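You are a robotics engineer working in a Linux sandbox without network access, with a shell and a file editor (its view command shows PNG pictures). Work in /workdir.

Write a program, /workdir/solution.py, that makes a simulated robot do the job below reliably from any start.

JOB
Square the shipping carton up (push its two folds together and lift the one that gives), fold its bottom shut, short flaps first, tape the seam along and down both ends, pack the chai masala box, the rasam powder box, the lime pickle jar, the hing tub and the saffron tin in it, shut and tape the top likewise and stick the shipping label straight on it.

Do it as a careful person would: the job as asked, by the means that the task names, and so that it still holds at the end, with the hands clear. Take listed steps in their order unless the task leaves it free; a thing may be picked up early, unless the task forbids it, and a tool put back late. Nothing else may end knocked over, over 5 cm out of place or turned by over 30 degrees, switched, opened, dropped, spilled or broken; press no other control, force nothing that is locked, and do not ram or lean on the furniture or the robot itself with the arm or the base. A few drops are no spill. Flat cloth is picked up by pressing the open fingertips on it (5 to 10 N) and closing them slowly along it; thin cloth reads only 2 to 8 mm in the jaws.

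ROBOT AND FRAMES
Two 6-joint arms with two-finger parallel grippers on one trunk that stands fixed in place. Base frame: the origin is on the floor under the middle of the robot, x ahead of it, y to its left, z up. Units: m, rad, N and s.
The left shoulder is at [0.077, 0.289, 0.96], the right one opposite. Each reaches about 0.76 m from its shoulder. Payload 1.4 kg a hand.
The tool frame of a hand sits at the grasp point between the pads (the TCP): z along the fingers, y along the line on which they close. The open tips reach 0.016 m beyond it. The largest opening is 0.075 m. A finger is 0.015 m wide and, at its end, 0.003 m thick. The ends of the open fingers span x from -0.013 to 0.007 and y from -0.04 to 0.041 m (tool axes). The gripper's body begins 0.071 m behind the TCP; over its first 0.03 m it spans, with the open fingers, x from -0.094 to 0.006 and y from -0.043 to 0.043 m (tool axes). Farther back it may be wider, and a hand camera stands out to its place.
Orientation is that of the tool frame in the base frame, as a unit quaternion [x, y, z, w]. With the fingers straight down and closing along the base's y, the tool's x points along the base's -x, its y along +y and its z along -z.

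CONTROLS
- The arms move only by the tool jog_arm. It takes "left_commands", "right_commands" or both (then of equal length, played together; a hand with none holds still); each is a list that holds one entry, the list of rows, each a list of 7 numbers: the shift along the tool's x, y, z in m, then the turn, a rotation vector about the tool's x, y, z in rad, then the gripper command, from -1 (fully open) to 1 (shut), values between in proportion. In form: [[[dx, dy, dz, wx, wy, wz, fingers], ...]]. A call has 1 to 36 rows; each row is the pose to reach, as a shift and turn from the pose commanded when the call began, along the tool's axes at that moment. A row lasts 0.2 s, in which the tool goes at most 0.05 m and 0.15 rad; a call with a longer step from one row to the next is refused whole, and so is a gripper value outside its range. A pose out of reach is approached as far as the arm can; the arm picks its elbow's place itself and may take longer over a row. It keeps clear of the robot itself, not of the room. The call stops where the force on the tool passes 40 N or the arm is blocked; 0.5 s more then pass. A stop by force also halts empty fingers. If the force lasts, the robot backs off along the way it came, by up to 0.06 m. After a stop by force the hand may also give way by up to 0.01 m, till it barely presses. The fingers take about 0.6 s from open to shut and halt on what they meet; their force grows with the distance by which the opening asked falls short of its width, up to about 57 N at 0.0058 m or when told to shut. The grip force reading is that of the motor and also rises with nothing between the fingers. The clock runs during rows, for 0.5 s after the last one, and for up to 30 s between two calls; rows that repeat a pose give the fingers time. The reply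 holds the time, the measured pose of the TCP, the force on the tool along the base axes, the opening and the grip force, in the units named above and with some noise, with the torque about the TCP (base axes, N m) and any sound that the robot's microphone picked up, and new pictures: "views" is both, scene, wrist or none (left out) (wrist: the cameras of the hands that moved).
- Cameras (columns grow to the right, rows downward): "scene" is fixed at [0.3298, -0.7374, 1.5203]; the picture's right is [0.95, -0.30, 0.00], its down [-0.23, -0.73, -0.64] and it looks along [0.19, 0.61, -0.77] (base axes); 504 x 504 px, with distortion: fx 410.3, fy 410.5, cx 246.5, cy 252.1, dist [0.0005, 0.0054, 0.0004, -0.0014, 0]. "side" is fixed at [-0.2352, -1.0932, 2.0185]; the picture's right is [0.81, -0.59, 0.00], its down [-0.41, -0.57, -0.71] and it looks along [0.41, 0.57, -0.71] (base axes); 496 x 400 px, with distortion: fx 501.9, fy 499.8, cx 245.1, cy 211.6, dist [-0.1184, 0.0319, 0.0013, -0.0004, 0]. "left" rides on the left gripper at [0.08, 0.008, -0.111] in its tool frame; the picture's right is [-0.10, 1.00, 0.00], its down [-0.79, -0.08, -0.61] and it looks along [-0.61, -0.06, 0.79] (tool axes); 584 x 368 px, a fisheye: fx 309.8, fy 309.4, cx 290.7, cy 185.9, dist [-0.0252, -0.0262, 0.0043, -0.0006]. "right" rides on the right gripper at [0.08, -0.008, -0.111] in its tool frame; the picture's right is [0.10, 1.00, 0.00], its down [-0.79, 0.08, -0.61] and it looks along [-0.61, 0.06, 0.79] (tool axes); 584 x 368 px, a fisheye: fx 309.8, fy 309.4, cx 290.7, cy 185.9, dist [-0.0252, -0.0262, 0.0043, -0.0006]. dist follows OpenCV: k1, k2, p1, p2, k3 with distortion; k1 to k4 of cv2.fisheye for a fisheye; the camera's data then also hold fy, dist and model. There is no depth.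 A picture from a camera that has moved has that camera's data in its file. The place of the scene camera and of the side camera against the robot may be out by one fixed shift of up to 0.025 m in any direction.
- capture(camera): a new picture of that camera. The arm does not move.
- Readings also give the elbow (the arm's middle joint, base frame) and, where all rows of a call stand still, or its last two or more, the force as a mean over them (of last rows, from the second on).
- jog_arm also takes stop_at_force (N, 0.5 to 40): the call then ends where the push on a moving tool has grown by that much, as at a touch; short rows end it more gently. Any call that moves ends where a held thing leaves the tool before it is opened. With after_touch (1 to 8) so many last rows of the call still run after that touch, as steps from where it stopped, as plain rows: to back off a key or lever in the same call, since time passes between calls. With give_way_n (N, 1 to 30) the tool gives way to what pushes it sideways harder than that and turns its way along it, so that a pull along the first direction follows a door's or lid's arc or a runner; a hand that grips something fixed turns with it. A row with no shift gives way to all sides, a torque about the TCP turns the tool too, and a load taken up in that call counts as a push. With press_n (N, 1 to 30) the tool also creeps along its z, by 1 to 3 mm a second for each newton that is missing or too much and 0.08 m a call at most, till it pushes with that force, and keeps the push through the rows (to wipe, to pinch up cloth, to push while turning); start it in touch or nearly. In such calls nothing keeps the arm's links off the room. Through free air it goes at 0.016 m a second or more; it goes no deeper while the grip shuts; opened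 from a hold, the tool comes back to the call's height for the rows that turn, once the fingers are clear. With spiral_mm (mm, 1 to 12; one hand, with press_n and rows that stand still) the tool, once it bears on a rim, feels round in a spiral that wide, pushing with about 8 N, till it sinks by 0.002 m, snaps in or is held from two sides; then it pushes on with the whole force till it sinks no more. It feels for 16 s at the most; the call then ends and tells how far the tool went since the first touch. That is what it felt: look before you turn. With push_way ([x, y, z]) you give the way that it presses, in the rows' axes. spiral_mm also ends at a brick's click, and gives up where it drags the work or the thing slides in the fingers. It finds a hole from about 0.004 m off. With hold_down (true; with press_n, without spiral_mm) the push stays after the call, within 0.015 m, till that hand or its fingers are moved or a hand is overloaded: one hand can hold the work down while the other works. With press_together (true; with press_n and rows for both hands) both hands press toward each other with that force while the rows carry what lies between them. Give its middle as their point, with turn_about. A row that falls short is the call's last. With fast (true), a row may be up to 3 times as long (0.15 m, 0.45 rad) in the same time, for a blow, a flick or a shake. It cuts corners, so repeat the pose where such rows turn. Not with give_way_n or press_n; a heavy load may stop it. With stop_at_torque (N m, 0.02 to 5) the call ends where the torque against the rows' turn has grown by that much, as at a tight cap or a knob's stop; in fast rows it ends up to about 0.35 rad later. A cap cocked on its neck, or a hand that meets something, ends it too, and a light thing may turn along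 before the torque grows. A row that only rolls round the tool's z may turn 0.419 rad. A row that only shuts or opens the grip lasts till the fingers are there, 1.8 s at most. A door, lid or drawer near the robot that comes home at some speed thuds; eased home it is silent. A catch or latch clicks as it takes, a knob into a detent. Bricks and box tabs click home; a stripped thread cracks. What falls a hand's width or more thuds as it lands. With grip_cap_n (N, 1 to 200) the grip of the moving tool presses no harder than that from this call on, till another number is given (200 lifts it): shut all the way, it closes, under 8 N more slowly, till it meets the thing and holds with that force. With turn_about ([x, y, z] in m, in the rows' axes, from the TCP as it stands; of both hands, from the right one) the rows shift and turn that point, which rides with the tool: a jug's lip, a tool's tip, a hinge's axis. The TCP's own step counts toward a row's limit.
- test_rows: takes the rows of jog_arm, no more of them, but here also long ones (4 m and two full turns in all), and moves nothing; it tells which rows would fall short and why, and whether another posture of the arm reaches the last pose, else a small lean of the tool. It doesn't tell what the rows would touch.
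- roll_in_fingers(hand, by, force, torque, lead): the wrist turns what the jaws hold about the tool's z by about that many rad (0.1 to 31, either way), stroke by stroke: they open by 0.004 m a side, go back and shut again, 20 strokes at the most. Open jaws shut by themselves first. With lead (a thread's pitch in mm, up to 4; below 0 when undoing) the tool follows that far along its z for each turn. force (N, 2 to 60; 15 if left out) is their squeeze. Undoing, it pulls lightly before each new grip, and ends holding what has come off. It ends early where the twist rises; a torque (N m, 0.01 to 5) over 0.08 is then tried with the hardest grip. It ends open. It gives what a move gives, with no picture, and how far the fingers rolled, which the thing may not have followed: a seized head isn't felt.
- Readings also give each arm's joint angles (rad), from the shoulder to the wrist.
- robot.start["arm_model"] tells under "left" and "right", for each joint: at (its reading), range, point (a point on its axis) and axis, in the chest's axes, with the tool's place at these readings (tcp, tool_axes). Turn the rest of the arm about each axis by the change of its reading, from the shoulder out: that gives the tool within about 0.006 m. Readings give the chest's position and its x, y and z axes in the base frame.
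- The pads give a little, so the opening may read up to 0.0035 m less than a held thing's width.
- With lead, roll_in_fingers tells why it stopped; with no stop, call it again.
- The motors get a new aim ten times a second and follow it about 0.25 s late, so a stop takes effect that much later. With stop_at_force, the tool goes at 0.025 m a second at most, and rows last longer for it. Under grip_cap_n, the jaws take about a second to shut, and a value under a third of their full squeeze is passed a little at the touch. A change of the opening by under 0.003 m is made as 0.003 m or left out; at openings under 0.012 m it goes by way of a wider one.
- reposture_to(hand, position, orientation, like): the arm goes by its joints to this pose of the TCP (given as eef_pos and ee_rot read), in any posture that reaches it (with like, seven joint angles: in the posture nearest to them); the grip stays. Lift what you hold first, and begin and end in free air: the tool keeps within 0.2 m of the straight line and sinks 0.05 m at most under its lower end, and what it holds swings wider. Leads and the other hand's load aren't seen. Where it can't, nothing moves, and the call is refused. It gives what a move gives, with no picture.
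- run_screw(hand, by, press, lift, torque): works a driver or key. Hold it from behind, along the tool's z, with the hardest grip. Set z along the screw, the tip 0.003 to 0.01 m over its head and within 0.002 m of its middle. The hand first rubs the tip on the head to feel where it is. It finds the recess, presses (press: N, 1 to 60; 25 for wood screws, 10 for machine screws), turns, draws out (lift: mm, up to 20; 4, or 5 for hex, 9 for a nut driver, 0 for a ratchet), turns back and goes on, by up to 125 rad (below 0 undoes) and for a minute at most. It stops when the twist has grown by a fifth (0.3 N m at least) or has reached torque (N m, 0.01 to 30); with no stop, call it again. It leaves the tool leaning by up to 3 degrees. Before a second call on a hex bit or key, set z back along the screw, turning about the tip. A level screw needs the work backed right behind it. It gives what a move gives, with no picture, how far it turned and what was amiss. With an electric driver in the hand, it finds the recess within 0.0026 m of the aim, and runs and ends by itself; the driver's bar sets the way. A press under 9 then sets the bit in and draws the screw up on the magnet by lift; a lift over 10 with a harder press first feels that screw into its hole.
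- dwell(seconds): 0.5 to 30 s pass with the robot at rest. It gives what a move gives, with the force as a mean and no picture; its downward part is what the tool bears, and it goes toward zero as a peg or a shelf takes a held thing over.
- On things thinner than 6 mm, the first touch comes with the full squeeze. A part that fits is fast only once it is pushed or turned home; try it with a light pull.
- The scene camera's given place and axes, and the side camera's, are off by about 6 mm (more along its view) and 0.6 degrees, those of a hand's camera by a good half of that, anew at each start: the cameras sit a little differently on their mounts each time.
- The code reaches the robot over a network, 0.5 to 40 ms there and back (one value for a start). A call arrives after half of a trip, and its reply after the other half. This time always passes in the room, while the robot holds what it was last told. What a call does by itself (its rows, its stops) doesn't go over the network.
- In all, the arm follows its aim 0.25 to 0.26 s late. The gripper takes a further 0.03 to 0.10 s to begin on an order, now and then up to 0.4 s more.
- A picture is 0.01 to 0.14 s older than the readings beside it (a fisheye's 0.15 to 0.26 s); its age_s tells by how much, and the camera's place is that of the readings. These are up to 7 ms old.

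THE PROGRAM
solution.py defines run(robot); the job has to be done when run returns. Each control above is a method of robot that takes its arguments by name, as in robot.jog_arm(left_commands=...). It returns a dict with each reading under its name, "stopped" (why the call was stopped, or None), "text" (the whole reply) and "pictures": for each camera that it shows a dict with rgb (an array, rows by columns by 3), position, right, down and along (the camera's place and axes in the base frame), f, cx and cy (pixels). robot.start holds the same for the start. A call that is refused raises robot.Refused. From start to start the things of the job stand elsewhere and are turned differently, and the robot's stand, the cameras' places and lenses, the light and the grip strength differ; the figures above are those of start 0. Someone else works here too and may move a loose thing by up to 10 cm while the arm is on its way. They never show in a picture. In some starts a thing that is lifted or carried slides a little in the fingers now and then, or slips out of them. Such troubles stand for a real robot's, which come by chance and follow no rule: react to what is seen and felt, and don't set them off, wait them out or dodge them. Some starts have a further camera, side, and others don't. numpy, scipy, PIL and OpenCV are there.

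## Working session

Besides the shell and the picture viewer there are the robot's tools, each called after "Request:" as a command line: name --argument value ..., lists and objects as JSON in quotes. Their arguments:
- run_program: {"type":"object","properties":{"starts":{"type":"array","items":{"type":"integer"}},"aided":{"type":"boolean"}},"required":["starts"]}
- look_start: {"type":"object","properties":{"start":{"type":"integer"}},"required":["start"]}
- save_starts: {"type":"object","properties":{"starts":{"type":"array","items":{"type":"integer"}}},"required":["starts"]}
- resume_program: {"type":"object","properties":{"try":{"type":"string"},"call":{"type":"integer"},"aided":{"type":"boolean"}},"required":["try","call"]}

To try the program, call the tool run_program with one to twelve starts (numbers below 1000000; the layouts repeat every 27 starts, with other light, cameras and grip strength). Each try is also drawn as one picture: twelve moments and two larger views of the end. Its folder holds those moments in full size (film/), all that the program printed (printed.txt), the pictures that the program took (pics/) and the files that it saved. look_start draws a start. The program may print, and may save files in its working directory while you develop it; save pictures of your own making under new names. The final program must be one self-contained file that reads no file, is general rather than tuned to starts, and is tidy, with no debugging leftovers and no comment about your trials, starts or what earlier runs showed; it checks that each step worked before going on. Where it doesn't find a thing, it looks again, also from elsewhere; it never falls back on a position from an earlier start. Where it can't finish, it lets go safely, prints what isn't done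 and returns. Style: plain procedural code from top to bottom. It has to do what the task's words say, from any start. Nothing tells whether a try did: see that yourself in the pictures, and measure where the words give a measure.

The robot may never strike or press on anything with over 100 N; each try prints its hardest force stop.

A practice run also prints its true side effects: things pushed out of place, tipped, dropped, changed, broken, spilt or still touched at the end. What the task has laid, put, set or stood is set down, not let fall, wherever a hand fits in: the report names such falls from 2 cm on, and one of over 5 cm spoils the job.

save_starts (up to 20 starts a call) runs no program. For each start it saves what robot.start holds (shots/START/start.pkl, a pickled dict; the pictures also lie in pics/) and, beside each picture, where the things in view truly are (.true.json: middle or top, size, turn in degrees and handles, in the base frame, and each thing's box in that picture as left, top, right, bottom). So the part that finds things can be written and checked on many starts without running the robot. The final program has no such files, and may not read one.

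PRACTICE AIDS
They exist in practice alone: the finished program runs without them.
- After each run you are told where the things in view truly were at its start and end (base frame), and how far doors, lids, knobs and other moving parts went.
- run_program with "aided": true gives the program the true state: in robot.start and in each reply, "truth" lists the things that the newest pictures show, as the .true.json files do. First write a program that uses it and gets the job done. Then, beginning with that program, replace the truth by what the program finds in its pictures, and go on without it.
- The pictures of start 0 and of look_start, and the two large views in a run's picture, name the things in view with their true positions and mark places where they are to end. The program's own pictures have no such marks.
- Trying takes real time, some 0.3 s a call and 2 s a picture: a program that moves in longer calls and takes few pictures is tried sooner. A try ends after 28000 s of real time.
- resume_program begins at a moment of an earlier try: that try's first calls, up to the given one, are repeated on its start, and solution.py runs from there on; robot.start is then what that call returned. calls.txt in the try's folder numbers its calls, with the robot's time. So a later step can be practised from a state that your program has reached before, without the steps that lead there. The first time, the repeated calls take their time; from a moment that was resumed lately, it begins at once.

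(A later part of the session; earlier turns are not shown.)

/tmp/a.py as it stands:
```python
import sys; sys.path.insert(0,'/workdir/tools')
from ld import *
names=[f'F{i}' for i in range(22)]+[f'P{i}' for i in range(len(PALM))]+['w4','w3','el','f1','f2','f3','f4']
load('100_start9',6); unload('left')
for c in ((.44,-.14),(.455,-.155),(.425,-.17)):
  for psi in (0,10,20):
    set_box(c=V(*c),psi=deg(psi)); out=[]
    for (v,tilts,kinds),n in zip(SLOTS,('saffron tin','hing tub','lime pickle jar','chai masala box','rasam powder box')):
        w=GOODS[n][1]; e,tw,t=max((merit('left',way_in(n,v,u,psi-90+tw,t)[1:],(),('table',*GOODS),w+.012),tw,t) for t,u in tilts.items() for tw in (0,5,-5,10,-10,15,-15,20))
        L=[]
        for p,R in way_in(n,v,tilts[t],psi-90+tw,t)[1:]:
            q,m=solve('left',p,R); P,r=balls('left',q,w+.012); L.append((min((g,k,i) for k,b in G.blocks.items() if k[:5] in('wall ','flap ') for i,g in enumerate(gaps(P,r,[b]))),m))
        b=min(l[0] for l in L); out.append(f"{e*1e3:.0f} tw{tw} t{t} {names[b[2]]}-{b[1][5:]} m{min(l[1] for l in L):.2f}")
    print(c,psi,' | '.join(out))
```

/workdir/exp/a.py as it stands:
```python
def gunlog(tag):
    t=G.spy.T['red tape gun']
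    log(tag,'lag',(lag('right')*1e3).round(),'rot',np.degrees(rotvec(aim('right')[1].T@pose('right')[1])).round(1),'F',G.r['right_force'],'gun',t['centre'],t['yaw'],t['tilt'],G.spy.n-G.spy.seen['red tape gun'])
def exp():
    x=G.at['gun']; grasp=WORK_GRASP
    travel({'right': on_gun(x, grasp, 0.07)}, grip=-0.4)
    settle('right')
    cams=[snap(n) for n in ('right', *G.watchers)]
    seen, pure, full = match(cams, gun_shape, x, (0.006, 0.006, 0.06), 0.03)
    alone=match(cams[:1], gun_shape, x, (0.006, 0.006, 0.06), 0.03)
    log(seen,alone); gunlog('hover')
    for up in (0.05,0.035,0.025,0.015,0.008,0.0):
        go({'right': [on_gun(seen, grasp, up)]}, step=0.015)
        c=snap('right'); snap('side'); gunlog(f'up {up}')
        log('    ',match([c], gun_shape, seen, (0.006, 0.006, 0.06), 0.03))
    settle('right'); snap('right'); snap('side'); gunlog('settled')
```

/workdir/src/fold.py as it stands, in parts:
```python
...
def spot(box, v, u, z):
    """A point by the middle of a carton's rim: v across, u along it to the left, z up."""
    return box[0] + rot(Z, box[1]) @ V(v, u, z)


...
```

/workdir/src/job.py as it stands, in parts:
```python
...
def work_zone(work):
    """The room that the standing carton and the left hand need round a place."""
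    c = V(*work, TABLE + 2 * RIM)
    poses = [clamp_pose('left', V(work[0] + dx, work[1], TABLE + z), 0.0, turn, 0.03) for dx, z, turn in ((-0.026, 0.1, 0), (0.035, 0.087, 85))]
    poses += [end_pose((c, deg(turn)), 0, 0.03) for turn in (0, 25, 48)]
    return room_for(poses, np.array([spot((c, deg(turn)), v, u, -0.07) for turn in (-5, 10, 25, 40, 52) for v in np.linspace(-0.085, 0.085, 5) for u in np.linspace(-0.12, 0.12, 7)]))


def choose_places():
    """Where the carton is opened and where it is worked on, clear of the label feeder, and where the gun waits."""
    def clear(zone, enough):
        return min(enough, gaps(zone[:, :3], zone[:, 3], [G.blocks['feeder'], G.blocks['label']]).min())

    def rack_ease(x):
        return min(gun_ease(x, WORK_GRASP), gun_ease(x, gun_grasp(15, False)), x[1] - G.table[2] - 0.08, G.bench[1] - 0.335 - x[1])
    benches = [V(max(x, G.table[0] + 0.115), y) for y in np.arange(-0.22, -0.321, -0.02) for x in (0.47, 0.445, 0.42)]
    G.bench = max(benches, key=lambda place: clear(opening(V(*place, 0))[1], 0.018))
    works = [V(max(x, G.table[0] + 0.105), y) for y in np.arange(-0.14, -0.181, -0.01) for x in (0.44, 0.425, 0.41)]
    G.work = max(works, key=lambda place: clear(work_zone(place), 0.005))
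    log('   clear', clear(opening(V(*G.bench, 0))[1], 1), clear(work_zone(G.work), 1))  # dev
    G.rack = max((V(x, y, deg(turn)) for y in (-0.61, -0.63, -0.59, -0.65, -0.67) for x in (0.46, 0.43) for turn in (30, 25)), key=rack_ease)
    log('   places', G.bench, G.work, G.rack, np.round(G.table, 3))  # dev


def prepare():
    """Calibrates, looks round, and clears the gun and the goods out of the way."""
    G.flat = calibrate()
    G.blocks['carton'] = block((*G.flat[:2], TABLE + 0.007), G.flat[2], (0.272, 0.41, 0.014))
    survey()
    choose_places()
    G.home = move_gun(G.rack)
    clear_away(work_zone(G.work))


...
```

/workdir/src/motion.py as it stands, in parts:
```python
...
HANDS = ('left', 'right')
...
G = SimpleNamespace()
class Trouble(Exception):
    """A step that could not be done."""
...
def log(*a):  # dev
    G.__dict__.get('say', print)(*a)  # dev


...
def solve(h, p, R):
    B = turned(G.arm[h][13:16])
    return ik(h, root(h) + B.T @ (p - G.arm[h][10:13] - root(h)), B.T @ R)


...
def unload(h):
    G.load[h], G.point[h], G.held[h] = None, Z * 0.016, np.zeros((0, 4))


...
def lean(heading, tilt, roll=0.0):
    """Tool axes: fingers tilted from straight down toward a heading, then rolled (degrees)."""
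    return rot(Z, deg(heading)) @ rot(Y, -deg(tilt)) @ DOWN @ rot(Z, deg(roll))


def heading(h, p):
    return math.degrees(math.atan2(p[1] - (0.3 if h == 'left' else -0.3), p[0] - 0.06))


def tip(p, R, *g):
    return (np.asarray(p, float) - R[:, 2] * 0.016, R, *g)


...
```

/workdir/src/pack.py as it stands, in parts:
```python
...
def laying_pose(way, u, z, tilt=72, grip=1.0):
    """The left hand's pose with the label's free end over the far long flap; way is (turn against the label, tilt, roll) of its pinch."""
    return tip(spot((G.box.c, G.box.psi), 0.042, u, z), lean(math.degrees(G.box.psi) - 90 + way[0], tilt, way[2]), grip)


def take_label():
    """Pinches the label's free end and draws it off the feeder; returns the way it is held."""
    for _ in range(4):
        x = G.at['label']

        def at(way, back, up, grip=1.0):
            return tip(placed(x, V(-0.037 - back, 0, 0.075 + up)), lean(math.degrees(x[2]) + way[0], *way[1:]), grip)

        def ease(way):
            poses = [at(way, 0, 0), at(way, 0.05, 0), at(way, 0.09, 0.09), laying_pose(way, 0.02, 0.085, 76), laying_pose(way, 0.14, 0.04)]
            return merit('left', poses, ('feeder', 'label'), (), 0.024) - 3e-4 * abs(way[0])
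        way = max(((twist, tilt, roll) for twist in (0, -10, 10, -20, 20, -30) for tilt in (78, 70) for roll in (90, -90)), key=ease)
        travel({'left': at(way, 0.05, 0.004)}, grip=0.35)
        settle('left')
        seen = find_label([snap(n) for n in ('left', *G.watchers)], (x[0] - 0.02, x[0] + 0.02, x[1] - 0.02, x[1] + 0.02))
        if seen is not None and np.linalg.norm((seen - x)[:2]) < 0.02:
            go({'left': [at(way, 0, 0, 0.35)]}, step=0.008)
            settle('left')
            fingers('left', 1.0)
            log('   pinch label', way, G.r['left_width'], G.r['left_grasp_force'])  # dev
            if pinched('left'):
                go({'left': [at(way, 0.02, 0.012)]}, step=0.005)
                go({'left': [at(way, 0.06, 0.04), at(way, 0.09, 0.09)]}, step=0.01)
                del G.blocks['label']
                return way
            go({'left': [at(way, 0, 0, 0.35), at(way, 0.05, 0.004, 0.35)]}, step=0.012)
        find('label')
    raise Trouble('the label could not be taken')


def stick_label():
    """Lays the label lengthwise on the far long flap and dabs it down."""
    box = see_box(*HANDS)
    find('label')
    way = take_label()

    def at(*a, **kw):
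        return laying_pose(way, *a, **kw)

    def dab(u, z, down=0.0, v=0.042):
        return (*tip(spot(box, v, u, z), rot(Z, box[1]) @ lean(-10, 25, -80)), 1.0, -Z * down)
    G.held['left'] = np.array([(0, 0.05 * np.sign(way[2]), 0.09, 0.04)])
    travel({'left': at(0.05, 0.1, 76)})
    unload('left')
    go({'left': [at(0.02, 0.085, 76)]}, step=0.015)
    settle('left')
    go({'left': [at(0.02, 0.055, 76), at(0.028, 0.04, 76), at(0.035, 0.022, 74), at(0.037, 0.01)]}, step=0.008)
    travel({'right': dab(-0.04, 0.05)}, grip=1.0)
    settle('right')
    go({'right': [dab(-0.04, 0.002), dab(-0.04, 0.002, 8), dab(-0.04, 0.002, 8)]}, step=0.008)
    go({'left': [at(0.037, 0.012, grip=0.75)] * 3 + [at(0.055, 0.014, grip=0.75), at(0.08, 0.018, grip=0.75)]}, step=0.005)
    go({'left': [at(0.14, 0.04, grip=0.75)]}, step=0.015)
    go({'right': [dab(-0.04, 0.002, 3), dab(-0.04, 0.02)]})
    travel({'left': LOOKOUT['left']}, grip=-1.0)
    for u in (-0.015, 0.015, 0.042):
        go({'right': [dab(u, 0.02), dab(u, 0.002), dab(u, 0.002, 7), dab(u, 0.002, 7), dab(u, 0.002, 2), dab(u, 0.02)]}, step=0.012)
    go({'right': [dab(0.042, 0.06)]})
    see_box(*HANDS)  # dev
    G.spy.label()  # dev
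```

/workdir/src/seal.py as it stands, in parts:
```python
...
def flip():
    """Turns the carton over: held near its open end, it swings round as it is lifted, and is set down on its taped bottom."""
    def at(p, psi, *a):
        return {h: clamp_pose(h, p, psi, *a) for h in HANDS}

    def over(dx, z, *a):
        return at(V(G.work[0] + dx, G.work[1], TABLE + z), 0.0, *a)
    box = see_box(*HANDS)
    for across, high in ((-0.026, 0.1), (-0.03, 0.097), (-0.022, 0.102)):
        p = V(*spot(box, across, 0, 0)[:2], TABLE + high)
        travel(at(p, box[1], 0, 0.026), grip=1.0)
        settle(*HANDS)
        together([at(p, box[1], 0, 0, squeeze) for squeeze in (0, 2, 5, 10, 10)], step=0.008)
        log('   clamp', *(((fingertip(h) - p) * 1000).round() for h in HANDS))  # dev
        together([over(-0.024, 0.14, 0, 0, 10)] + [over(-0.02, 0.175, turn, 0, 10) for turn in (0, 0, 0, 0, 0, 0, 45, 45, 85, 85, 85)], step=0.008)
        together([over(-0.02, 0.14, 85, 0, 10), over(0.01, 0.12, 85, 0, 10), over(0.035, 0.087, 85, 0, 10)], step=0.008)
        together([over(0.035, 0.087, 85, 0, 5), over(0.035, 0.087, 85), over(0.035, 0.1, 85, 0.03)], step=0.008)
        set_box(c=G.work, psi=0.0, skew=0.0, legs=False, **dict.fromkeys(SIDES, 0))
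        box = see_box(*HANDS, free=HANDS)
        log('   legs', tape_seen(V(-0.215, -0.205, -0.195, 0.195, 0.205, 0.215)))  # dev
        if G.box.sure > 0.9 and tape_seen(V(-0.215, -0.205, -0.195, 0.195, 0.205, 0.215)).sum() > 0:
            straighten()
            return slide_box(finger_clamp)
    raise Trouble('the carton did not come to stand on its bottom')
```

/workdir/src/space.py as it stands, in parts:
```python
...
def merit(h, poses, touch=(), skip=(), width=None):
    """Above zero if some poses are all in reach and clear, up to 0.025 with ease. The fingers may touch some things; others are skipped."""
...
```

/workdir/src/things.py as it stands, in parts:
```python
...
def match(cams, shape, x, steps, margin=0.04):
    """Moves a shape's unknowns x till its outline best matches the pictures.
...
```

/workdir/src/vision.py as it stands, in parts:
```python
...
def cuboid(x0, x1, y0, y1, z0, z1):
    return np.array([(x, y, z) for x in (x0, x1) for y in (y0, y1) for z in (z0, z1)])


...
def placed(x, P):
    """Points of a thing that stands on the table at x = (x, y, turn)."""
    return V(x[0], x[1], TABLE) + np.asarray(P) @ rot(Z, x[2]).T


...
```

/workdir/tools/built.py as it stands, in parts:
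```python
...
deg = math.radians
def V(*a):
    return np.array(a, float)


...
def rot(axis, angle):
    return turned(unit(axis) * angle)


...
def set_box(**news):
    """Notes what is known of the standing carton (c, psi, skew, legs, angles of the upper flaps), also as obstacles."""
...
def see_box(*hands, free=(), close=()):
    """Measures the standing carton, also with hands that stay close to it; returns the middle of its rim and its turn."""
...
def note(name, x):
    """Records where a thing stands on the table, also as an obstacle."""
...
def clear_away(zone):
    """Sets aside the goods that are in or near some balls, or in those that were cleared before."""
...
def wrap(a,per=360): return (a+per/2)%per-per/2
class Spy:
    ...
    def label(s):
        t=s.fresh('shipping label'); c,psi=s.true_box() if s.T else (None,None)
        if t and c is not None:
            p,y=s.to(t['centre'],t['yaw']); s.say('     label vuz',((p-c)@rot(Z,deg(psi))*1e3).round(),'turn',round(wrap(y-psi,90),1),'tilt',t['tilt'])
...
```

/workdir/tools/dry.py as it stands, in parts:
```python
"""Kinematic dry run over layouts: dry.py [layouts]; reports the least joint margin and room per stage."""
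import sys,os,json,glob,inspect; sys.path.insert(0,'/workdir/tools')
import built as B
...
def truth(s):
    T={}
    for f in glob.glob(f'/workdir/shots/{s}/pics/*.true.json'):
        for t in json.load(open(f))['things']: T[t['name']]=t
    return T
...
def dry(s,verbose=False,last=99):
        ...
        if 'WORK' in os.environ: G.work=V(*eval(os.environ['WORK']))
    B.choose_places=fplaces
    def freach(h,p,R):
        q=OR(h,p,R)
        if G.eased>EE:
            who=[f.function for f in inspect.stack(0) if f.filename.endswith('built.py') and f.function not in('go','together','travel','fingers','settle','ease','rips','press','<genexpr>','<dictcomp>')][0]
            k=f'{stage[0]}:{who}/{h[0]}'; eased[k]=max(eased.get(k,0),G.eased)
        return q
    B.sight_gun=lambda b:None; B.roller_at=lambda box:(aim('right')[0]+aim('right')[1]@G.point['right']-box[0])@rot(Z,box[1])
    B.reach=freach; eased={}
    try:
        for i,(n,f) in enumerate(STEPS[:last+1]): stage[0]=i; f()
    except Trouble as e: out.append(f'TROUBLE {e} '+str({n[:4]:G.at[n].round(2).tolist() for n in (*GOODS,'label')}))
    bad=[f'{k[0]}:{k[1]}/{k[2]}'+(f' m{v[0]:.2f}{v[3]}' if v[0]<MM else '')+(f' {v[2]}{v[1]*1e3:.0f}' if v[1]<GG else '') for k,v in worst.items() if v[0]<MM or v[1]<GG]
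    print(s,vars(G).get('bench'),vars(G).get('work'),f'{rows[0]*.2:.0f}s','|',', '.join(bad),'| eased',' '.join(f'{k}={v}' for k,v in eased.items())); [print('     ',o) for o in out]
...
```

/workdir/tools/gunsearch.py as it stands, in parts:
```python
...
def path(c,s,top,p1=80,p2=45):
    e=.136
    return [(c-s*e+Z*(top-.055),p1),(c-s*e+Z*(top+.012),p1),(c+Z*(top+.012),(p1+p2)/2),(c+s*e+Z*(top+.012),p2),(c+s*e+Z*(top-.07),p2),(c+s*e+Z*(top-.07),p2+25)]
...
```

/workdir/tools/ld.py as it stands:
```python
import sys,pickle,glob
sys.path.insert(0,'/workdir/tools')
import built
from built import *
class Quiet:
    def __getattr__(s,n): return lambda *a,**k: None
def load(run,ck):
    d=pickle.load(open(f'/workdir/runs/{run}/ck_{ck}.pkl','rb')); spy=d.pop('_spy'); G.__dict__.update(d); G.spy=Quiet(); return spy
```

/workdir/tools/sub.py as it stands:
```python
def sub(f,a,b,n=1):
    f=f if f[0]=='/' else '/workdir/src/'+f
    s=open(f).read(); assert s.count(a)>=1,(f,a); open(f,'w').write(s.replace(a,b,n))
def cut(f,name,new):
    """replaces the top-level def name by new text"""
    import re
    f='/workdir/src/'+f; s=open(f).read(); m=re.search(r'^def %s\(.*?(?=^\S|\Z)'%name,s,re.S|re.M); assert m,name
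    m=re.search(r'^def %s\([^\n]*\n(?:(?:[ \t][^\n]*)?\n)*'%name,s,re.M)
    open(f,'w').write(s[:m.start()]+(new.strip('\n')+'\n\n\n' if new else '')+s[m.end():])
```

```bash
cd /workdir; sed -i 's/for c in ((.44,-.14),(.455,-.155),(.425,-.17)):/for c in ((.43,-.125),(.42,-.11),(.41,-.09)):/; s/for psi in (0,10,20):/for psi in (0,12):/' /tmp/a.py; python3 /tmp/a.py; (LAST=0 python3 tools/dry.py $(seq 0 13) > /tmp/d1.txt 2>&1 &  LAST=0 python3 tools/dry.py $(seq 14 26) > /tmp/d2.txt 2>&1; wait); cat /tmp/d1.txt /tmp/d2.txt | paste - - | cut -c1-150
```

```text
(0.43, -0.125) 0 2 tw5 t49 F10-far m0.34 | 3 tw-5 t49 F21-near m0.43 | 1 tw20 t34 P11-left m0.22 | 3 tw0 t18 P13-left m0.22 | 5 tw0 t13 P0-near m0.26
(0.43, -0.125) 12 2 tw5 t49 F10-far m0.48 | 3 tw-5 t49 F21-near m0.57 | 1 tw20 t34 P11-left m0.36 | 6 tw0 t13 P13-left m0.17 | 5 tw0 t13 P3-near m0.24
(0.42, -0.11) 0 2 tw5 t49 F10-far m0.63 | 3 tw-5 t49 F21-near m0.67 | 3 tw20 t30 P11-left m0.28 | 6 tw0 t13 P13-left m0.21 | 7 tw20 t8 F18-near m0.22
(0.42, -0.11) 12 2 tw5 t49 F10-far m0.71 | 3 tw-5 t49 F21-near m0.77 | 3 tw20 t30 P11-left m0.24 | 6 tw0 t13 P13-left m0.27 | 7 tw20 t8 F18-near m0.28
(0.41, -0.09) 0 2 tw5 t49 F10-far m0.85 | 3 tw-5 t49 F21-near m0.87 | 4 tw20 t26 P11-left m0.21 | 8 tw-15 t8 P14-left m0.19 | 7 tw20 t8 F18-near m0.27
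(0.41, -0.09) 12 2 tw5 t49 F10-far m0.92 | 3 tw-5 t49 F21-near m0.96 | 4 tw20 t26 P11-left m0.38 | 8 tw5 t8 P14-left m0.23 | 7 tw20 t8 F18-near m0.24
0 [ 0.453 -0.28 ] [ 0.443 -0.14 ] 39s |  | eased 0:room_for/l=3	         clear 0.024572717874818614 0.07434152815195867
1 [ 0.42 -0.32] [ 0.44 -0.14] 56s |  | eased 	         clear 0.01902133826811337 0.02018439906202224
2 [ 0.47 -0.22] [ 0.445 -0.14 ] 24s |  | eased 0:room_for/l=3	         clear 0.020329183784629536 0.0924157581674173
3 [ 0.445 -0.3  ] [ 0.44 -0.14] 42s |  | eased 	         clear 0.020552395076725266 0.031122547185221495
4 [ 0.47 -0.22] [ 0.44 -0.14] 39s |  | eased 	         clear 0.06662875390249154 0.04961020913848277
5 [ 0.47 -0.24] [ 0.44 -0.14] 24s |  | eased 	         clear 0.0194383507154451 0.04069046568438946
6 [ 0.47 -0.22] [ 0.447 -0.14 ] 24s |  | eased 0:room_for/l=4	         clear 0.019211722205494816 0.09328736217629986
7 [ 0.42 -0.3 ] [ 0.44 -0.14] 40s |  | eased 	         clear 0.01858400203430885 0.053762295664382995
8 [ 0.42 -0.22] [ 0.44 -0.14] 25s |  | eased 	         clear 0.024952113488865217 0.0362169982016636
9 [ 0.42 -0.26] [ 0.44 -0.14] 38s |  | eased 	         clear 0.018832722083096345 0.046782461625148875
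10 [ 0.42 -0.32] [ 0.41 -0.15] 40s |  | eased 	         clear 0.013724571018419285 0.01410693558167236
11 [ 0.47 -0.32] [ 0.44 -0.14] 41s |  | eased 	         clear 0.007068011530618007 0.009247693054594545
12 [ 0.445 -0.22 ] [ 0.44 -0.14] 25s |  | eased 	         clear 0.025091994133589278 0.08258769989893223
13 [ 0.445 -0.22 ] [ 0.44 -0.14] 24s |  | eased 	         clear 0.020331264260604463 0.07101483804962402
14 [ 0.47 -0.22] [ 0.44 -0.14] 24s |  | eased 	         clear 0.03001118991540898 0.10443114514081248
15 [ 0.47 -0.22] [ 0.44 -0.14] 24s |  | eased 	         clear 0.031021612580521295 0.11744324833971166
16 [ 0.47 -0.3 ] [ 0.44 -0.14] 26s |  | eased 	         clear 0.024954853586000306 0.024551393851941473
17 [ 0.42 -0.22] [ 0.44 -0.14] 39s |  | eased 	         clear 0.023780934166007572 0.0745357964522731
18 [ 0.42 -0.22] [ 0.44 -0.14] 50s |  | eased 	         clear 0.027720018726587636 0.07686755367868463
19 [ 0.445 -0.22 ] [ 0.44 -0.14] 39s |  | eased 	         clear 0.03989962278558592 0.10643202707433704
20 [ 0.47 -0.24] [ 0.44 -0.14] 38s |  | eased 	         clear 0.025414127580299872 0.029602253039273236
21 [ 0.445 -0.22 ] [ 0.44 -0.14] 24s |  | eased 	         clear 0.02280511196648126 0.07372261960097407
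22 [ 0.42 -0.22] [ 0.44 -0.14] 24s |  | eased 	         clear 0.03804689038904002 0.08475456118725629
23 [ 0.42 -0.32] [ 0.44 -0.14] 55s |  | eased 	         clear 0.031092430205226854 0.04611947933274954
24 [ 0.47 -0.24] [ 0.44 -0.14] 39s |  | eased 	         clear 0.025472218394975977 0.017385015077094845
25 [ 0.47 -0.22] [ 0.44 -0.14] 54s |  | eased 	         clear 0.03187320980215303 0.09601761330824964
26 [ 0.445 -0.22 ] [ 0.44 -0.14] 40s |  | eased 	         clear 0.02012720576431637 0.09152869268613369
```

```bash
cd /workdir; (for w in ".44,-.14" ".435,-.125" ; do WORK=$w MM=.12 python3 tools/dry.py 15; done > /tmp/d1.txt 2>&1 &  for w in ".425,-.11" ".445,-.11"; do WORK=$w MM=.12 python3 tools/dry.py 15; done > /tmp/d2.txt 2>&1; wait); cat /tmp/d1.txt /tmp/d2.txt | grep -v clear
```

```text
15 [ 0.47 -0.22] [ 0.44 -0.14] 713s | 1:bend_open/r m0.11j4, 3:fold_short/r m0.11j4, 5:flip/l m0.11j4, 5:flip/r m0.10j4 | eased 3:fold_short/r=5 5:flip/r=3
15 [ 0.47 -0.22] [ 0.435 -0.125] 713s | 1:bend_open/r m0.11j4, 3:fold_short/r m0.10j4, 5:flip/r m0.12j4 | eased 
15 [ 0.47 -0.22] [ 0.425 -0.11 ] 717s | 1:bend_open/r m0.11j4, 3:crease_short/r m0.12j4, 3:fold_short/r m0.11j6, 3:fold_far/r m0.11j6, 7:fold_short/r m0.11j6, 7:fold_far/r m0.11j6 | eased 
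15 [ 0.47 -0.22] [ 0.445 -0.11 ] 719s | 1:bend_open/r m0.11j4, 3:crease_short/r m0.12j4, 3:fold_short/r m0.11j4 | eased 
```

```bash
cd /workdir; cat > /tmp/e4.py <<'EOF'
import sys; sys.path.insert(0,'/workdir/tools')
from sub import *
sub('job.py','"""Where the carton is opened and where it is worked on, clear of the label feeder, and where the gun waits."""','"""Where the carton is opened, where its bottom is shut and where it is packed, clear of the label feeder, and where the gun waits."""')
sub('job.py',"""    works = [V(max(x, G.table[0] + 0.105), y) for y in np.arange(-0.14, -0.181, -0.01) for x in (0.44, 0.425, 0.41)]
    G.work = max(works, key=lambda place: clear(work_zone(place), 0.005))
""","""    works = [V(max(x, G.table[0] + 0.105), y) for y in np.arange(-0.14, -0.181, -0.01) for x in (0.44, 0.425, 0.41)]
    G.work = max(works, key=lambda place: clear(work_zone(place), 0.005))
    nearer = [V(max(x, G.table[0] + 0.105), y) for y in np.arange(-0.115, -0.176, -0.01) for x in (0.428, 0.412)]
    G.packing = max(nearer, key=lambda place: clear(work_zone(place), 0.008))
""")
sub('job.py',"log('   places', G.bench, G.work,","log('   places', G.bench, G.work, G.packing,")
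sub('job.py',"clear_away(work_zone(G.work))","clear_away(np.vstack([work_zone(G.work), work_zone(G.packing)]))")
sub('seal.py',"""    box = see_box(*HANDS)
    for across""","""    box, G.work = see_box(*HANDS), G.packing
    for across""")
# label: a look at it in the end
EOF
python3 /tmp/e4.py; python3 tools/build.py; (python3 tools/dry.py $(seq 0 13) > /tmp/d1.txt 2>&1 &  python3 tools/dry.py $(seq 14 26) > /tmp/d2.txt 2>&1; wait); cat /tmp/d1.txt /tmp/d2.txt | grep -v clear | cut -c1-260
```

```text
0 [ 0.453 -0.28 ] [ 0.443 -0.115] 720s |  | eased 0:room_for/l=3 3:fold_short/r=5
1 [ 0.42 -0.32] [ 0.428 -0.115] 751s |  | eased 3:fold_short/r=5
2 [ 0.47 -0.22] [ 0.445 -0.115] 737s | 9:take_label/l m0.08j6 | eased 0:room_for/l=3 3:fold_short/r=5
3 [ 0.445 -0.3  ] [ 0.428 -0.115] 733s |  | eased 3:fold_short/r=5
4 [ 0.47 -0.22] [ 0.428 -0.115] 722s |  | eased 3:fold_short/r=5
5 [ 0.47 -0.24] [ 0.428 -0.115] 719s |  | eased 3:fold_short/r=5
6 [ 0.47 -0.22] [ 0.447 -0.115] 734s |  | eased 0:room_for/l=4 3:fold_short/r=5
7 [ 0.42 -0.3 ] [ 0.428 -0.115] 723s | 9:take_label/l m0.05j6 | eased 3:fold_short/r=5
8 [ 0.42 -0.22] [ 0.428 -0.115] 723s |  | eased 3:fold_short/r=5
9 [ 0.42 -0.26] [ 0.428 -0.115] 720s |  | eased 3:fold_short/r=5
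10 [ 0.42 -0.32] [ 0.412 -0.145] 720s | 4:strip/r mast2, 4:roll_wall/r mast1, 4:roll_top/r mast-0, 8:strip/r mast1, 8:roll_wall/r mast0, 8:roll_top/r mast-0 | eased 3:fold_short/r=5
11 [ 0.47 -0.32] [ 0.428 -0.115] 736s |  | eased 3:fold_short/r=5
12 [ 0.445 -0.22 ] [ 0.428 -0.115] 738s |  | eased 3:fold_short/r=5
13 [ 0.445 -0.22 ] [ 0.428 -0.115] 753s |  | eased 3:fold_short/r=5
14 [ 0.47 -0.22] [ 0.428 -0.115] 703s |  | eased 3:fold_short/r=5
15 [ 0.47 -0.22] [ 0.428 -0.115] 714s |  | eased 3:fold_short/r=5
16 [ 0.47 -0.3 ] [ 0.428 -0.115] 724s |  | eased 3:fold_short/r=5
17 [ 0.42 -0.22] [ 0.428 -0.115] 746s |  | eased 3:fold_short/r=5
18 [ 0.42 -0.22] [ 0.428 -0.115] 742s |  | eased 3:fold_short/r=5
19 [ 0.445 -0.22 ] [ 0.428 -0.115] 734s | 9:take_label/l m-0.01j6, 9:stick_label/l m0.03j6 | eased 3:fold_short/r=5
20 [ 0.47 -0.24] [ 0.428 -0.115] 720s |  | eased 3:fold_short/r=5
21 [ 0.445 -0.22 ] [ 0.428 -0.115] 731s |  | eased 3:fold_short/r=5
22 [ 0.42 -0.22] [ 0.428 -0.115] 737s |  | eased 3:fold_short/r=5
23 [ 0.42 -0.32] [ 0.428 -0.115] 739s |  | eased 3:fold_short/r=5
24 [ 0.47 -0.24] [ 0.428 -0.115] 722s |  | eased 3:fold_short/r=5
25 [ 0.47 -0.22] [ 0.428 -0.115] 737s | 9:take_label/l m0.03j6, 9:stick_label/l m0.07j6 | eased 3:fold_short/r=5
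26 [ 0.445 -0.22 ] [ 0.428 -0.115] 736s | 6:put/l hing tub-0 | eased 3:fold_short/r=5
```

```bash
cd /workdir; cat > /tmp/a.py <<'EOF'
import sys; sys.path.insert(0,'/workdir/tools')
from ld import *
from dry import truth
load('100_start9',9); unload('left'); unload('right'); set_box(c=V(.428,-.12),psi=deg(45))
for s in range(27):
    t=truth(s)['shipping label']; x=V(*t['centre'][:2],deg(wrap(t['yaw']+90))); note('label',x); G.blocks.pop('leaflet',0); G.blocks.pop('wall',0)
    def at(way,back,up): return tip(placed(x,V(-.037-back,0,.075+up)),lean(math.degrees(x[2])+way[0],*way[1:]))
    def ease(way):
        poses=[at(way,0,0),at(way,.05,0),at(way,.09,.09),laying_pose(way,.02,.085,76),laying_pose(way,.14,.04)]
        return merit('left',poses,('feeder','label'),(),.024)-3e-4*abs(way[0]),[round(float(solve('left',*p[:2])[1]),2) for p in poses]
    W=sorted(((ease((tw,ti,ro)),(tw,ti,ro)) for tw in(0,-10,10,-20,20,-30) for ti in(78,70) for ro in(90,-90)),reverse=True)[0]
    W2=sorted(((ease((tw,ti,ro)),(tw,ti,ro)) for tw in(0,-10,10,-20,20,-30) for ti in(78,70,84) for ro in(90,-90)),reverse=True)[0]
    print(s,x[:2].round(2),round(math.degrees(x[2])),round(heading('left',x)),round(W[0][0]*1e3),W[0][1],W[1],'|',round(W2[0][0]*1e3),W2[1])
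EOF
python3 /tmp/a.py
```

```text
0 [0.65 0.09] 0 -20 16 [0.6, 0.51, 0.58, 0.74, 0.62] (-30, 70, -90) | 16 (-30, 70, -90)
1 [0.6  0.05] -9 -25 16 [0.59, 0.43, 0.61, 0.74, 0.62] (-30, 70, -90) | 16 (-30, 70, -90)
2 [0.69 0.11] 25 -17 4 [0.4, 0.37, 0.33, 0.74, 0.62] (-30, 70, -90) | 4 (-30, 70, -90)
3 [0.57 0.09] -20 -22 19 [0.53, 0.38, 0.5, 0.65, 0.49] (-20, 70, -90) | 19 (-20, 70, -90)
4 [0.59 0.22] 25 -9 20 [0.64, 0.56, 0.49, 0.52, 0.31] (0, 70, 90) | 20 (0, 70, 90)
5 [0.6  0.14] 0 -16 20 [0.58, 0.48, 0.64, 0.52, 0.31] (0, 70, 90) | 20 (0, 70, 90)
6 [0.68 0.14] 2 -15 22 [0.45, 0.44, 0.43, 0.58, 0.38] (-10, 70, -90) | 22 (-10, 70, -90)
7 [0.63 0.04] 26 -24 -5 [0.19, 0.12, 0.04, 0.58, 0.38] (-10, 78, -90) | -5 (-10, 78, -90)
8 [0.58 0.16] -27 -15 22 [0.58, 0.48, 0.58, 0.58, 0.38] (-10, 70, -90) | 22 (-10, 70, -90)
9 [0.62 0.09] 28 -20 -9 [0.24, 0.19, -0.01, 0.58, 0.38] (10, 78, 90) | -3 (0, 84, -90)
10 [0.52 0.06] 12 -28 1 [0.29, 0.18, 0.32, 0.74, 0.62] (-30, 70, -90) | 1 (-30, 70, -90)
11 [0.57 0.05] 21 -26 -4 [0.22, 0.14, 0.05, 0.58, 0.38] (-10, 78, -90) | -4 (-10, 78, -90)
12 [0.66 0.14] 15 -15 16 [0.51, 0.43, 0.47, 0.74, 0.62] (-30, 70, -90) | 16 (-30, 70, -90)
13 [0.64 0.15] 8 -15 18 [0.48, 0.37, 0.45, 0.65, 0.49] (-20, 70, -90) | 18 (-20, 70, -90)
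14 [0.69 0.14] -20 -14 22 [0.66, 0.65, 0.68, 0.58, 0.38] (-10, 70, -90) | 22 (-10, 70, -90)
15 [0.71 0.06] 7 -20 16 [0.53, 0.51, 0.5, 0.74, 0.62] (-30, 70, -90) | 16 (-30, 70, -90)
16 [0.55 0.09] 0 -23 6 [0.31, 0.17, 0.32, 0.58, 0.38] (-10, 70, -90) | 6 (-10, 70, -90)
17 [0.66 0.09] -20 -19 22 [0.61, 0.53, 0.63, 0.58, 0.38] (-10, 70, -90) | 22 (-10, 70, -90)
18 [0.65 0.09] 0 -20 16 [0.6, 0.51, 0.58, 0.74, 0.62] (-30, 70, -90) | 16 (-30, 70, -90)
19 [0.7  0.08] 36 -19 -8 [-0.0, 0.38, 0.33, 0.46, 0.27] (-10, 78, 90) | -8 (-10, 78, 90)
20 [0.57 0.15] 11 -16 12 [0.39, 0.3, 0.49, 0.39, 0.28] (-20, 70, 90) | 12 (-20, 70, 90)
21 [0.65 0.14] -3 -15 22 [0.49, 0.39, 0.48, 0.58, 0.38] (-10, 70, -90) | 22 (-10, 70, -90)
22 [0.67 0.1 ] -22 -18 22 [0.64, 0.6, 0.66, 0.58, 0.38] (-10, 70, -90) | 22 (-10, 70, -90)
23 [0.63 0.05] -1 -24 4 [0.57, 0.46, 0.54, 0.74, 0.62] (-30, 70, -90) | 4 (-30, 70, -90)
24 [0.49 0.17] 4 -17 20 [0.62, 0.52, 0.44, 0.58, 0.38] (10, 70, 90) | 20 (10, 70, 90)
25 [ 0.7  -0.02] 19 -26 -3 [0.15, 0.09, 0.02, 0.52, 0.31] (0, 78, -90) | -3 (0, 78, -90)
26 [0.68 0.09] -19 -19 22 [0.6, 0.59, 0.61, 0.58, 0.38] (-10, 70, -90) | 22 (-10, 70, -90)
```

```bash
cd /workdir; cat > /tmp/e5.py <<'EOF'
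import sys; sys.path.insert(0,'/workdir/tools')
from sub import *
sub('pack.py',"return merit('left', poses, ('feeder', 'label'), (), 0.024) - 3e-4 * abs(way[0])","return min(0.012, merit('left', poses, ('feeder', 'label'), (), 0.024)) - 3e-4 * abs(way[0]) - 2e-4 * abs(way[1] - 78)")
sub('pack.py',"for tilt in (78, 70) for roll","for tilt in (78, 84, 70) for roll")
sub('pack.py',"""    see_box(*HANDS)  # dev
    G.spy.label()  # dev
""","""    check_label()
""")
sub('pack.py',"def stick_label(",'''def check_label():
    """Looks whether the label lies straight on the carton."""
    box = see_box(*HANDS)

    def shape(x):
        return {'white / card tape': [spot(box, x[0], x[1], 0.003) + cuboid(-0.038, 0.038, -0.057, 0.057, 0, 0) @ rot(Z, box[1] + x[2]).T]}
    x, pure, full = match(G.cams, shape, (0.042, 0, 0), (0.01, 0.01, 0.08))
    log('   label seen', (x[:2] * 1000).round(), round(math.degrees(x[2]), 1), pure, full)  # dev
    G.spy.label()  # dev
    if pure < 0.7 or full < 0.35 or abs(x[2]) > deg(12):
        raise Trouble('the label does not lie straight on the carton')


def stick_label(''')
EOF
python3 /tmp/e5.py; python3 tools/build.py; sed -i 's/B.sight_gun=lambda b:None;/B.sight_gun=lambda b:None; B.check_label=lambda:None;/' tools/dry.py; python3 tools/dry.py 0 19 | cut -c1-200; cp -r src bak/src_101; python3 tools/build.py "last=10"
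```

```text
0 [ 0.453 -0.28 ] [ 0.443 -0.115] 719s |  | eased 0:room_for/l=3 3:fold_short/r=5
         clear 0.024572717874818614 0.07434152815195867
19 [ 0.445 -0.22 ] [ 0.428 -0.115] 731s | 9:take_label/l m-0.01j6, 9:stick_label/l m0.03j6 | eased 3:fold_short/r=5
         clear 0.03989962278558592 0.10643202707433704
```

Request:
run_program --starts '[0,1,3,19]' --aided true

```text
start 0: the program ran to its end; ended at 682 s after 413 calls; force stops 1, the hardest at 40 N; side effects: none; picture: runs/101_start0/film.png
truly, at the start (base frame, m): chai masala box middle [0.561, 0.283, 0.777], turned 122.0 degrees; shipping carton inside top [0.483, -0.155, 0.828], turned -90.0 degrees; rasam powder box middle [0.375, 0.162, 0.777], turned 132.0 degrees; lime pickle jar middle [0.527, 0.02, 0.775], turned 150.0 degrees; hing tub middle [0.449, 0.174, 0.771], turned 6.0 degrees; saffron tin middle [0.573, 0.16, 0.758], turned -131.0 degrees; shipping label middle [0.653, 0.09, 0.815], turned -90.0 degrees; shipping carton left bottom flap middle [0.438, -0.12, 0.749], turned to 0.0 degrees (shut 90.0, open 0.0); shipping carton front bottom flap middle [0.434, -0.155, 0.742], turned to 0.0 degrees (shut 90.0, open 0.0); shipping carton left wall middle [0.528, -0.12, 0.749], turned to 2.0 degrees (shut 90.0, open 0.0); shipping carton back bottom flap middle [0.434, -0.325, 0.752], turned to 0.0 degrees (shut 90.0, open 0.0); shipping carton right bottom flap middle [0.438, -0.36, 0.745], turned to -0.0 degrees (shut 90.0, open 0.0); label feeder middle [0.679, 0.09, 0.777], turned -90.0 degrees; shipping carton left top flap middle [0.618, -0.12, 0.749], turned to 0.0 degrees (shut 90.0, open 0.0); shipping carton back wall middle [0.528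, -0.325, 0.752], turned to 178.0 degrees (shut 90.0, open 0.0); shipping carton front top flap middle [0.622, -0.155, 0.742], turned to 0.0 degrees (shut 90.0, open 0.0)
truly, at the end (base frame, m): shipping carton middle [0.374, -0.2, 0.876], turned -45.0 degrees; chai masala box middle [0.561, 0.283, 0.777], turned 122.0 degrees; shipping carton inside top [0.435, -0.139, 0.921], turned -45.0 degrees; rasam powder box middle [0.616, 0.224, 0.777], turned 171.0 degrees; lime pickle jar middle [0.422, 0.284, 0.775], turned 175.0 degrees; hing tub middle [0.485, 0.203, 0.771], turned -8.0 degrees; saffron tin middle [0.573, 0.16, 0.758], turned -131.0 degrees; shipping label middle [0.653, 0.09, 0.815], turned -90.0 degrees; red tape gun middle [0.441, -0.647, 0.769], turned 26.0 degrees; shipping carton left wall middle [0.349, -0.051, 0.876], turned to 90.8 degrees (shut 90.0, open 0.0); shipping carton left bottom flap middle [0.38, -0.082, 0.923], turned to 90.0 degrees (shut 90.0, open 0.0); shipping carton left top flap middle [0.349, -0.051, 0.787], turned to -0.4 degrees (shut 90.0, open 0.0); shipping carton back bottom flap middle [0.465, -0.106, 0.927], turned to 90.3 degrees (shut 90.0, open 0.0); shipping carton back wall middle [0.495, -0.076, 0.876], turned to 89.2 degrees (shut 90.0, open 0.0); shipping carton front bottom flap middle [0.405, -0.169, 0.927], turned to 89.8 degrees (shut 90.0, open 0.0); shipping carton back top flap middle [0.495, -0.076, 0.783], turned to 0.8 degrees (shut 90.0, open 0.0)
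truly, parts that move: shipping carton left bottom flap turns from 90 (shut) to 0 (open) degrees: 0 at the start, -0.2 to 94.7 on the way, 90 at the end; shipping carton front bottom flap turns from 90 (shut) to 0 (open) degrees: 0 at the start, -1.6 to 90.3 on the way, 89.8 at the end; shipping carton left wall turns from 90 (shut) to 0 (open) degrees: 2 at the start, 2 to 105.6 on the way, 90.8 at the end; shipping carton back bottom flap turns from 90 (shut) to 0 (open) degrees: 0 at the start, -13.3 to 90.3 on the way, 90.3 at the end; shipping carton right bottom flap turns from 90 (shut) to 0 (open) degrees: -0 at the start, -0.3 to 99.7 on the way, 90 at the end; shipping carton left top flap turns from 90 (shut) to 0 (open) degrees: 0 at the start, -0.5 to 0.3 on the way, -0.4 at the end; shipping carton back wall turns from 90 (shut) to 0 (open) degrees: 178 at the start, 45 to 178 on the way, 89.2 at the end; shipping carton front top flap turns from 90 (shut) to 0 (open) degrees: 0 at the start, -0.1 to 1.5 on the way, 0.2 at the end

start 1: the program ran to its end; ended at 1428 s after 855 calls; force stops 0; side effects: none; picture: runs/101_start1/film.png
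truly, at the start (base frame, m): chai masala box middle [0.359, -0.049, 0.777], turned -123.0 degrees; shipping carton inside top [0.501, -0.173, 0.828], turned -92.0 degrees; rasam powder box middle [0.432, 0.228, 0.777], turned 178.0 degrees; lime pickle jar middle [0.512, 0.034, 0.775], turned 79.0 degrees; hing tub middle [0.434, 0.069, 0.771], turned 72.0 degrees; saffron tin middle [0.459, 0.151, 0.758], turned -93.0 degrees; shipping label middle [0.598, 0.054, 0.815], turned -99.0 degrees; shipping carton left bottom flap middle [0.457, -0.137, 0.749], turned to 0.0 degrees (shut 90.0, open 0.0); shipping carton front bottom flap middle [0.452, -0.172, 0.742], turned to 0.0 degrees (shut 90.0, open 0.0); shipping carton back bottom flap middle [0.446, -0.342, 0.752], turned to 0.0 degrees (shut 90.0, open 0.0); shipping carton left wall middle [0.547, -0.14, 0.749], turned to 2.0 degrees (shut 90.0, open 0.0); shipping carton right bottom flap middle [0.449, -0.377, 0.745], turned to -0.0 degrees (shut 90.0, open 0.0); shipping carton back wall middle [0.54, -0.345, 0.752], turned to 178.0 degrees (shut 90.0, open 0.0); label feeder middle [0.623, 0.05, 0.777], turned -99.0 degrees; shipping carton right wall middle [0.539, -0.38, 0.745], turned to 2.0 degrees (shut 90.0, open 0.0); shipping carton left top flap middle [0.637, -0.143, 0.749], turned to 0.0 degrees (shut 90.0, open 0.0)
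truly, at the end (base frame, m): shipping carton middle [0.48, -0.076, 0.792], turned -54.0 degrees; shipping label middle [0.438, -0.096, 0.845], turned -145.0 degrees; shipping carton left top flap middle [0.361, -0.064, 0.839], turned to 89.9 degrees (shut 90.0, open 0.0); shipping carton back top flap middle [0.372, -0.151, 0.843], turned to 90.0 degrees (shut 90.0, open 0.0); shipping carton back wall middle [0.338, -0.177, 0.792], turned to 88.9 degrees (shut 90.0, open 0.0); shipping carton left wall middle [0.336, -0.028, 0.792], turned to 91.1 degrees (shut 90.0, open 0.0); shipping carton right top flap middle [0.456, -0.189, 0.839], turned to 89.9 degrees (shut 90.0, open 0.0); shipping carton front top flap middle [0.445, -0.102, 0.843], turned to 90.1 degrees (shut 90.0, open 0.0); shipping carton right wall middle [0.481, -0.225, 0.792], turned to 91.1 degrees (shut 90.0, open 0.0); shipping carton back bottom flap middle [0.372, -0.151, 0.742], turned to 90.0 degrees (shut 90.0, open 0.0); label feeder middle [0.623, 0.05, 0.777], turned -99.0 degrees
truly, parts that move: shipping carton left bottom flap turns from 90 (shut) to 0 (open) degrees: 0 at the start, -0.2 to 97 on the way, 89.7 at the end; shipping carton front bottom flap turns from 90 (shut) to 0 (open) degrees: 0 at the start, -1.5 to 90.3 on the way, 90 at the end; shipping carton back bottom flap turns from 90 (shut) to 0 (open) degrees: 0 at the start, -9.1 to 90.3 on the way, 90 at the end; shipping carton left wall turns from 90 (shut) to 0 (open) degrees: 2 at the start, 2 to 108 on the way, 91.1 at the end; shipping carton right bottom flap turns from 90 (shut) to 0 (open) degrees: -0 at the start, -0.4 to 99.6 on the way, 89.7 at the end; shipping carton back wall turns from 90 (shut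) to 0 (open) degrees: 178 at the start, 45 to 178 on the way, 88.9 at the end; shipping carton right wall turns from 90 (shut) to 0 (open) degrees: 2 at the start, 2 to 135 on the way, 91.1 at the end; shipping carton left top flap turns from 90 (shut) to 0 (open) degrees: 0 at the start, 0 to 97.4 on the way, 89.9 at the end

start 3: the program ran to its end; ended at 224 s after 148 calls; force stops 1, the hardest at 40 N; side effects: none; picture: runs/101_start3/film.png
truly, at the start (base frame, m): chai masala box middle [0.334, 0.049, 0.777], turned 88.0 degrees; shipping carton inside top [0.414, -0.167, 0.828], turned -99.0 degrees; rasam powder box middle [0.356, 0.278, 0.777], turned 25.0 degrees; lime pickle jar middle [0.361, 0.151, 0.775], turned 40.0 degrees; hing tub middle [0.518, 0.263, 0.771], turned 82.0 degrees; saffron tin middle [0.453, 0.038, 0.758], turned -131.0 degrees; shipping label middle [0.573, 0.09, 0.815], turned -110.0 degrees; shipping carton left bottom flap middle [0.375, -0.125, 0.749], turned to 0.0 degrees (shut 90.0, open 0.0); shipping carton front bottom flap middle [0.365, -0.159, 0.742], turned to 0.0 degrees (shut 90.0, open 0.0); shipping carton left wall middle [0.464, -0.139, 0.749], turned to 2.0 degrees (shut 90.0, open 0.0); shipping carton back bottom flap middle [0.338, -0.326, 0.752], turned to 0.0 degrees (shut 90.0, open 0.0); shipping carton right bottom flap middle [0.336, -0.362, 0.745], turned to -0.0 degrees (shut 90.0, open 0.0); shipping carton back wall middle [0.431, -0.342, 0.752], turned to 178.0 degrees (shut 90.0, open 0.0); shipping carton left top flap middle [0.553, -0.154, 0.749], turned to 0.0 degrees (shut 90.0, open 0.0); shipping carton front top flap middle [0.551, -0.189, 0.742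], turned to 0.0 degrees (shut 90.0, open 0.0); shipping carton right wall middle [0.425, -0.376, 0.745], turned to 2.0 degrees (shut 90.0, open 0.0)
truly, at the end (base frame, m): chai masala box middle [0.477, 0.178, 0.777], turned 164.0 degrees; shipping carton inside top [0.259, -0.319, 0.088], turned -161.0 degrees; rasam powder box middle [0.356, 0.278, 0.777], turned 25.0 degrees; lime pickle jar middle [0.361, 0.151, 0.775], turned 40.0 degrees; hing tub middle [0.518, 0.263, 0.771], turned 82.0 degrees; saffron tin middle [0.616, 0.297, 0.758], turned -162.0 degrees; shipping label middle [0.573, 0.09, 0.815], turned -110.0 degrees; label feeder middle [0.597, 0.081, 0.777], turned -110.0 degrees
truly, parts that move: shipping carton left bottom flap turns from 90 (shut) to 0 (open) degrees: 0 at the start, -25 to 0 on the way, -25 at the end; shipping carton front bottom flap turns from 90 (shut) to 0 (open) degrees: 0 at the start, 0 to 1.1 on the way, 1.1 at the end; shipping carton left wall turns from 90 (shut) to 0 (open) degrees: 2 at the start, 2 to 58.9 on the way, 19.6 at the end; shipping carton back bottom flap turns from 90 (shut) to 0 (open) degrees: 0 at the start, -0.5 to 0 on the way, -0.4 at the end; shipping carton right bottom flap turns from 90 (shut) to 0 (open) degrees: -0 at the start, -0 to 1.3 on the way, 1 at the end; shipping carton back wall turns from 90 (shut) to 0 (open) degrees: 178 at the start, 121.1 to 178 on the way, 160.4 at the end; shipping carton left top flap turns from 90 (shut) to 0 (open) degrees: 0 at the start, -1.3 to 0 on the way, -1.3 at the end; shipping carton front top flap turns from 90 (shut) to 0 (open) degrees: 0 at the start, 0 to 1.8 on the way, 1.3 at the end

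start 19: the program ran to its end; ended at 1052 s after 618 calls; force stops 0; side effects: none; picture: runs/101_start19/film.png
truly, at the start (base frame, m): shipping carton middle [0.486, -0.123, 0.742], turned -85.0 degrees; chai masala box middle [0.449, 0.144, 0.777], turned -50.0 degrees; shipping carton inside top [0.441, -0.127, 0.828], turned -85.0 degrees; rasam powder box middle [0.452, 0.269, 0.777], turned -67.0 degrees; lime pickle jar middle [0.431, 0.054, 0.775], turned -34.0 degrees; hing tub middle [0.599, 0.079, 0.771], turned 1.0 degrees; saffron tin middle [0.548, 0.234, 0.758], turned 18.0 degrees; shipping label middle [0.702, 0.078, 0.815], turned -54.0 degrees; shipping carton left bottom flap middle [0.393, -0.096, 0.749], turned to 0.0 degrees (shut 90.0, open 0.0); shipping carton front bottom flap middle [0.392, -0.131, 0.742], turned to 0.0 degrees (shut 90.0, open 0.0); shipping carton back bottom flap middle [0.407, -0.3, 0.752], turned to 0.0 degrees (shut 90.0, open 0.0); shipping carton left wall middle [0.483, -0.088, 0.749], turned to 2.0 degrees (shut 90.0, open 0.0); shipping carton right bottom flap middle [0.414, -0.335, 0.745], turned to -0.0 degrees (shut 90.0, open 0.0); shipping carton back wall middle [0.5, -0.292, 0.752], turned to 178.0 degrees (shut 90.0, open 0.0); shipping carton right wall middle [0.503, -0.327, 0.745], turned to 2.0 degrees (shut 90.0, open 0.0); shipping carton left top flap middle [0.572, -0.08, 0.749], turned to 0.0 degrees (shut 90.0, open 0.0)
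truly, at the end (base frame, m): shipping carton middle [0.463, -0.098, 0.792], turned -47.0 degrees; shipping label middle [0.502, -0.051, 0.74], turned 37.0 degrees; shipping carton back top flap middle [0.369, -0.189, 0.843], turned to 89.9 degrees (shut 90.0, open 0.0); shipping carton back wall middle [0.338, -0.219, 0.792], turned to 90.9 degrees (shut 90.0, open 0.0); shipping carton left top flap middle [0.347, -0.101, 0.839], turned to 89.7 degrees (shut 90.0, open 0.0); shipping carton left wall middle [0.317, -0.07, 0.792], turned to 89.1 degrees (shut 90.0, open 0.0); shipping carton right top flap middle [0.454, -0.216, 0.839], turned to 89.7 degrees (shut 90.0, open 0.0); shipping carton front top flap middle [0.431, -0.128, 0.843], turned to 90.0 degrees (shut 90.0, open 0.0); shipping carton back bottom flap middle [0.369, -0.189, 0.742], turned to 90.0 degrees (shut 90.0, open 0.0); shipping carton right wall middle [0.484, -0.247, 0.792], turned to 89.1 degrees (shut 90.0, open 0.0); red tape gun middle [0.429, -0.603, 0.769], turned 31.0 degrees
truly, parts that move: shipping carton left bottom flap turns from 90 (shut) to 0 (open) degrees: 0 at the start, 0 to 95.4 on the way, 89.7 at the end; shipping carton front bottom flap turns from 90 (shut) to 0 (open) degrees: 0 at the start, -1.3 to 90.3 on the way, 90 at the end; shipping carton back bottom flap turns from 90 (shut) to 0 (open) degrees: 0 at the start, -25.3 to 90.3 on the way, 90 at the end; shipping carton left wall turns from 90 (shut) to 0 (open) degrees: 2 at the start, 2 to 103.1 on the way, 89.1 at the end; shipping carton right bottom flap turns from 90 (shut) to 0 (open) degrees: -0 at the start, -0 to 100.1 on the way, 89.7 at the end; shipping carton back wall turns from 90 (shut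) to 0 (open) degrees: 178 at the start, 45 to 178 on the way, 90.9 at the end; shipping carton right wall turns from 90 (shut) to 0 (open) degrees: 2 at the start, 2 to 135 on the way, 89.1 at the end; shipping carton left top flap turns from 90 (shut) to 0 (open) degrees: 0 at the start, -0.2 to 95.4 on the way, 89.7 at the end
```

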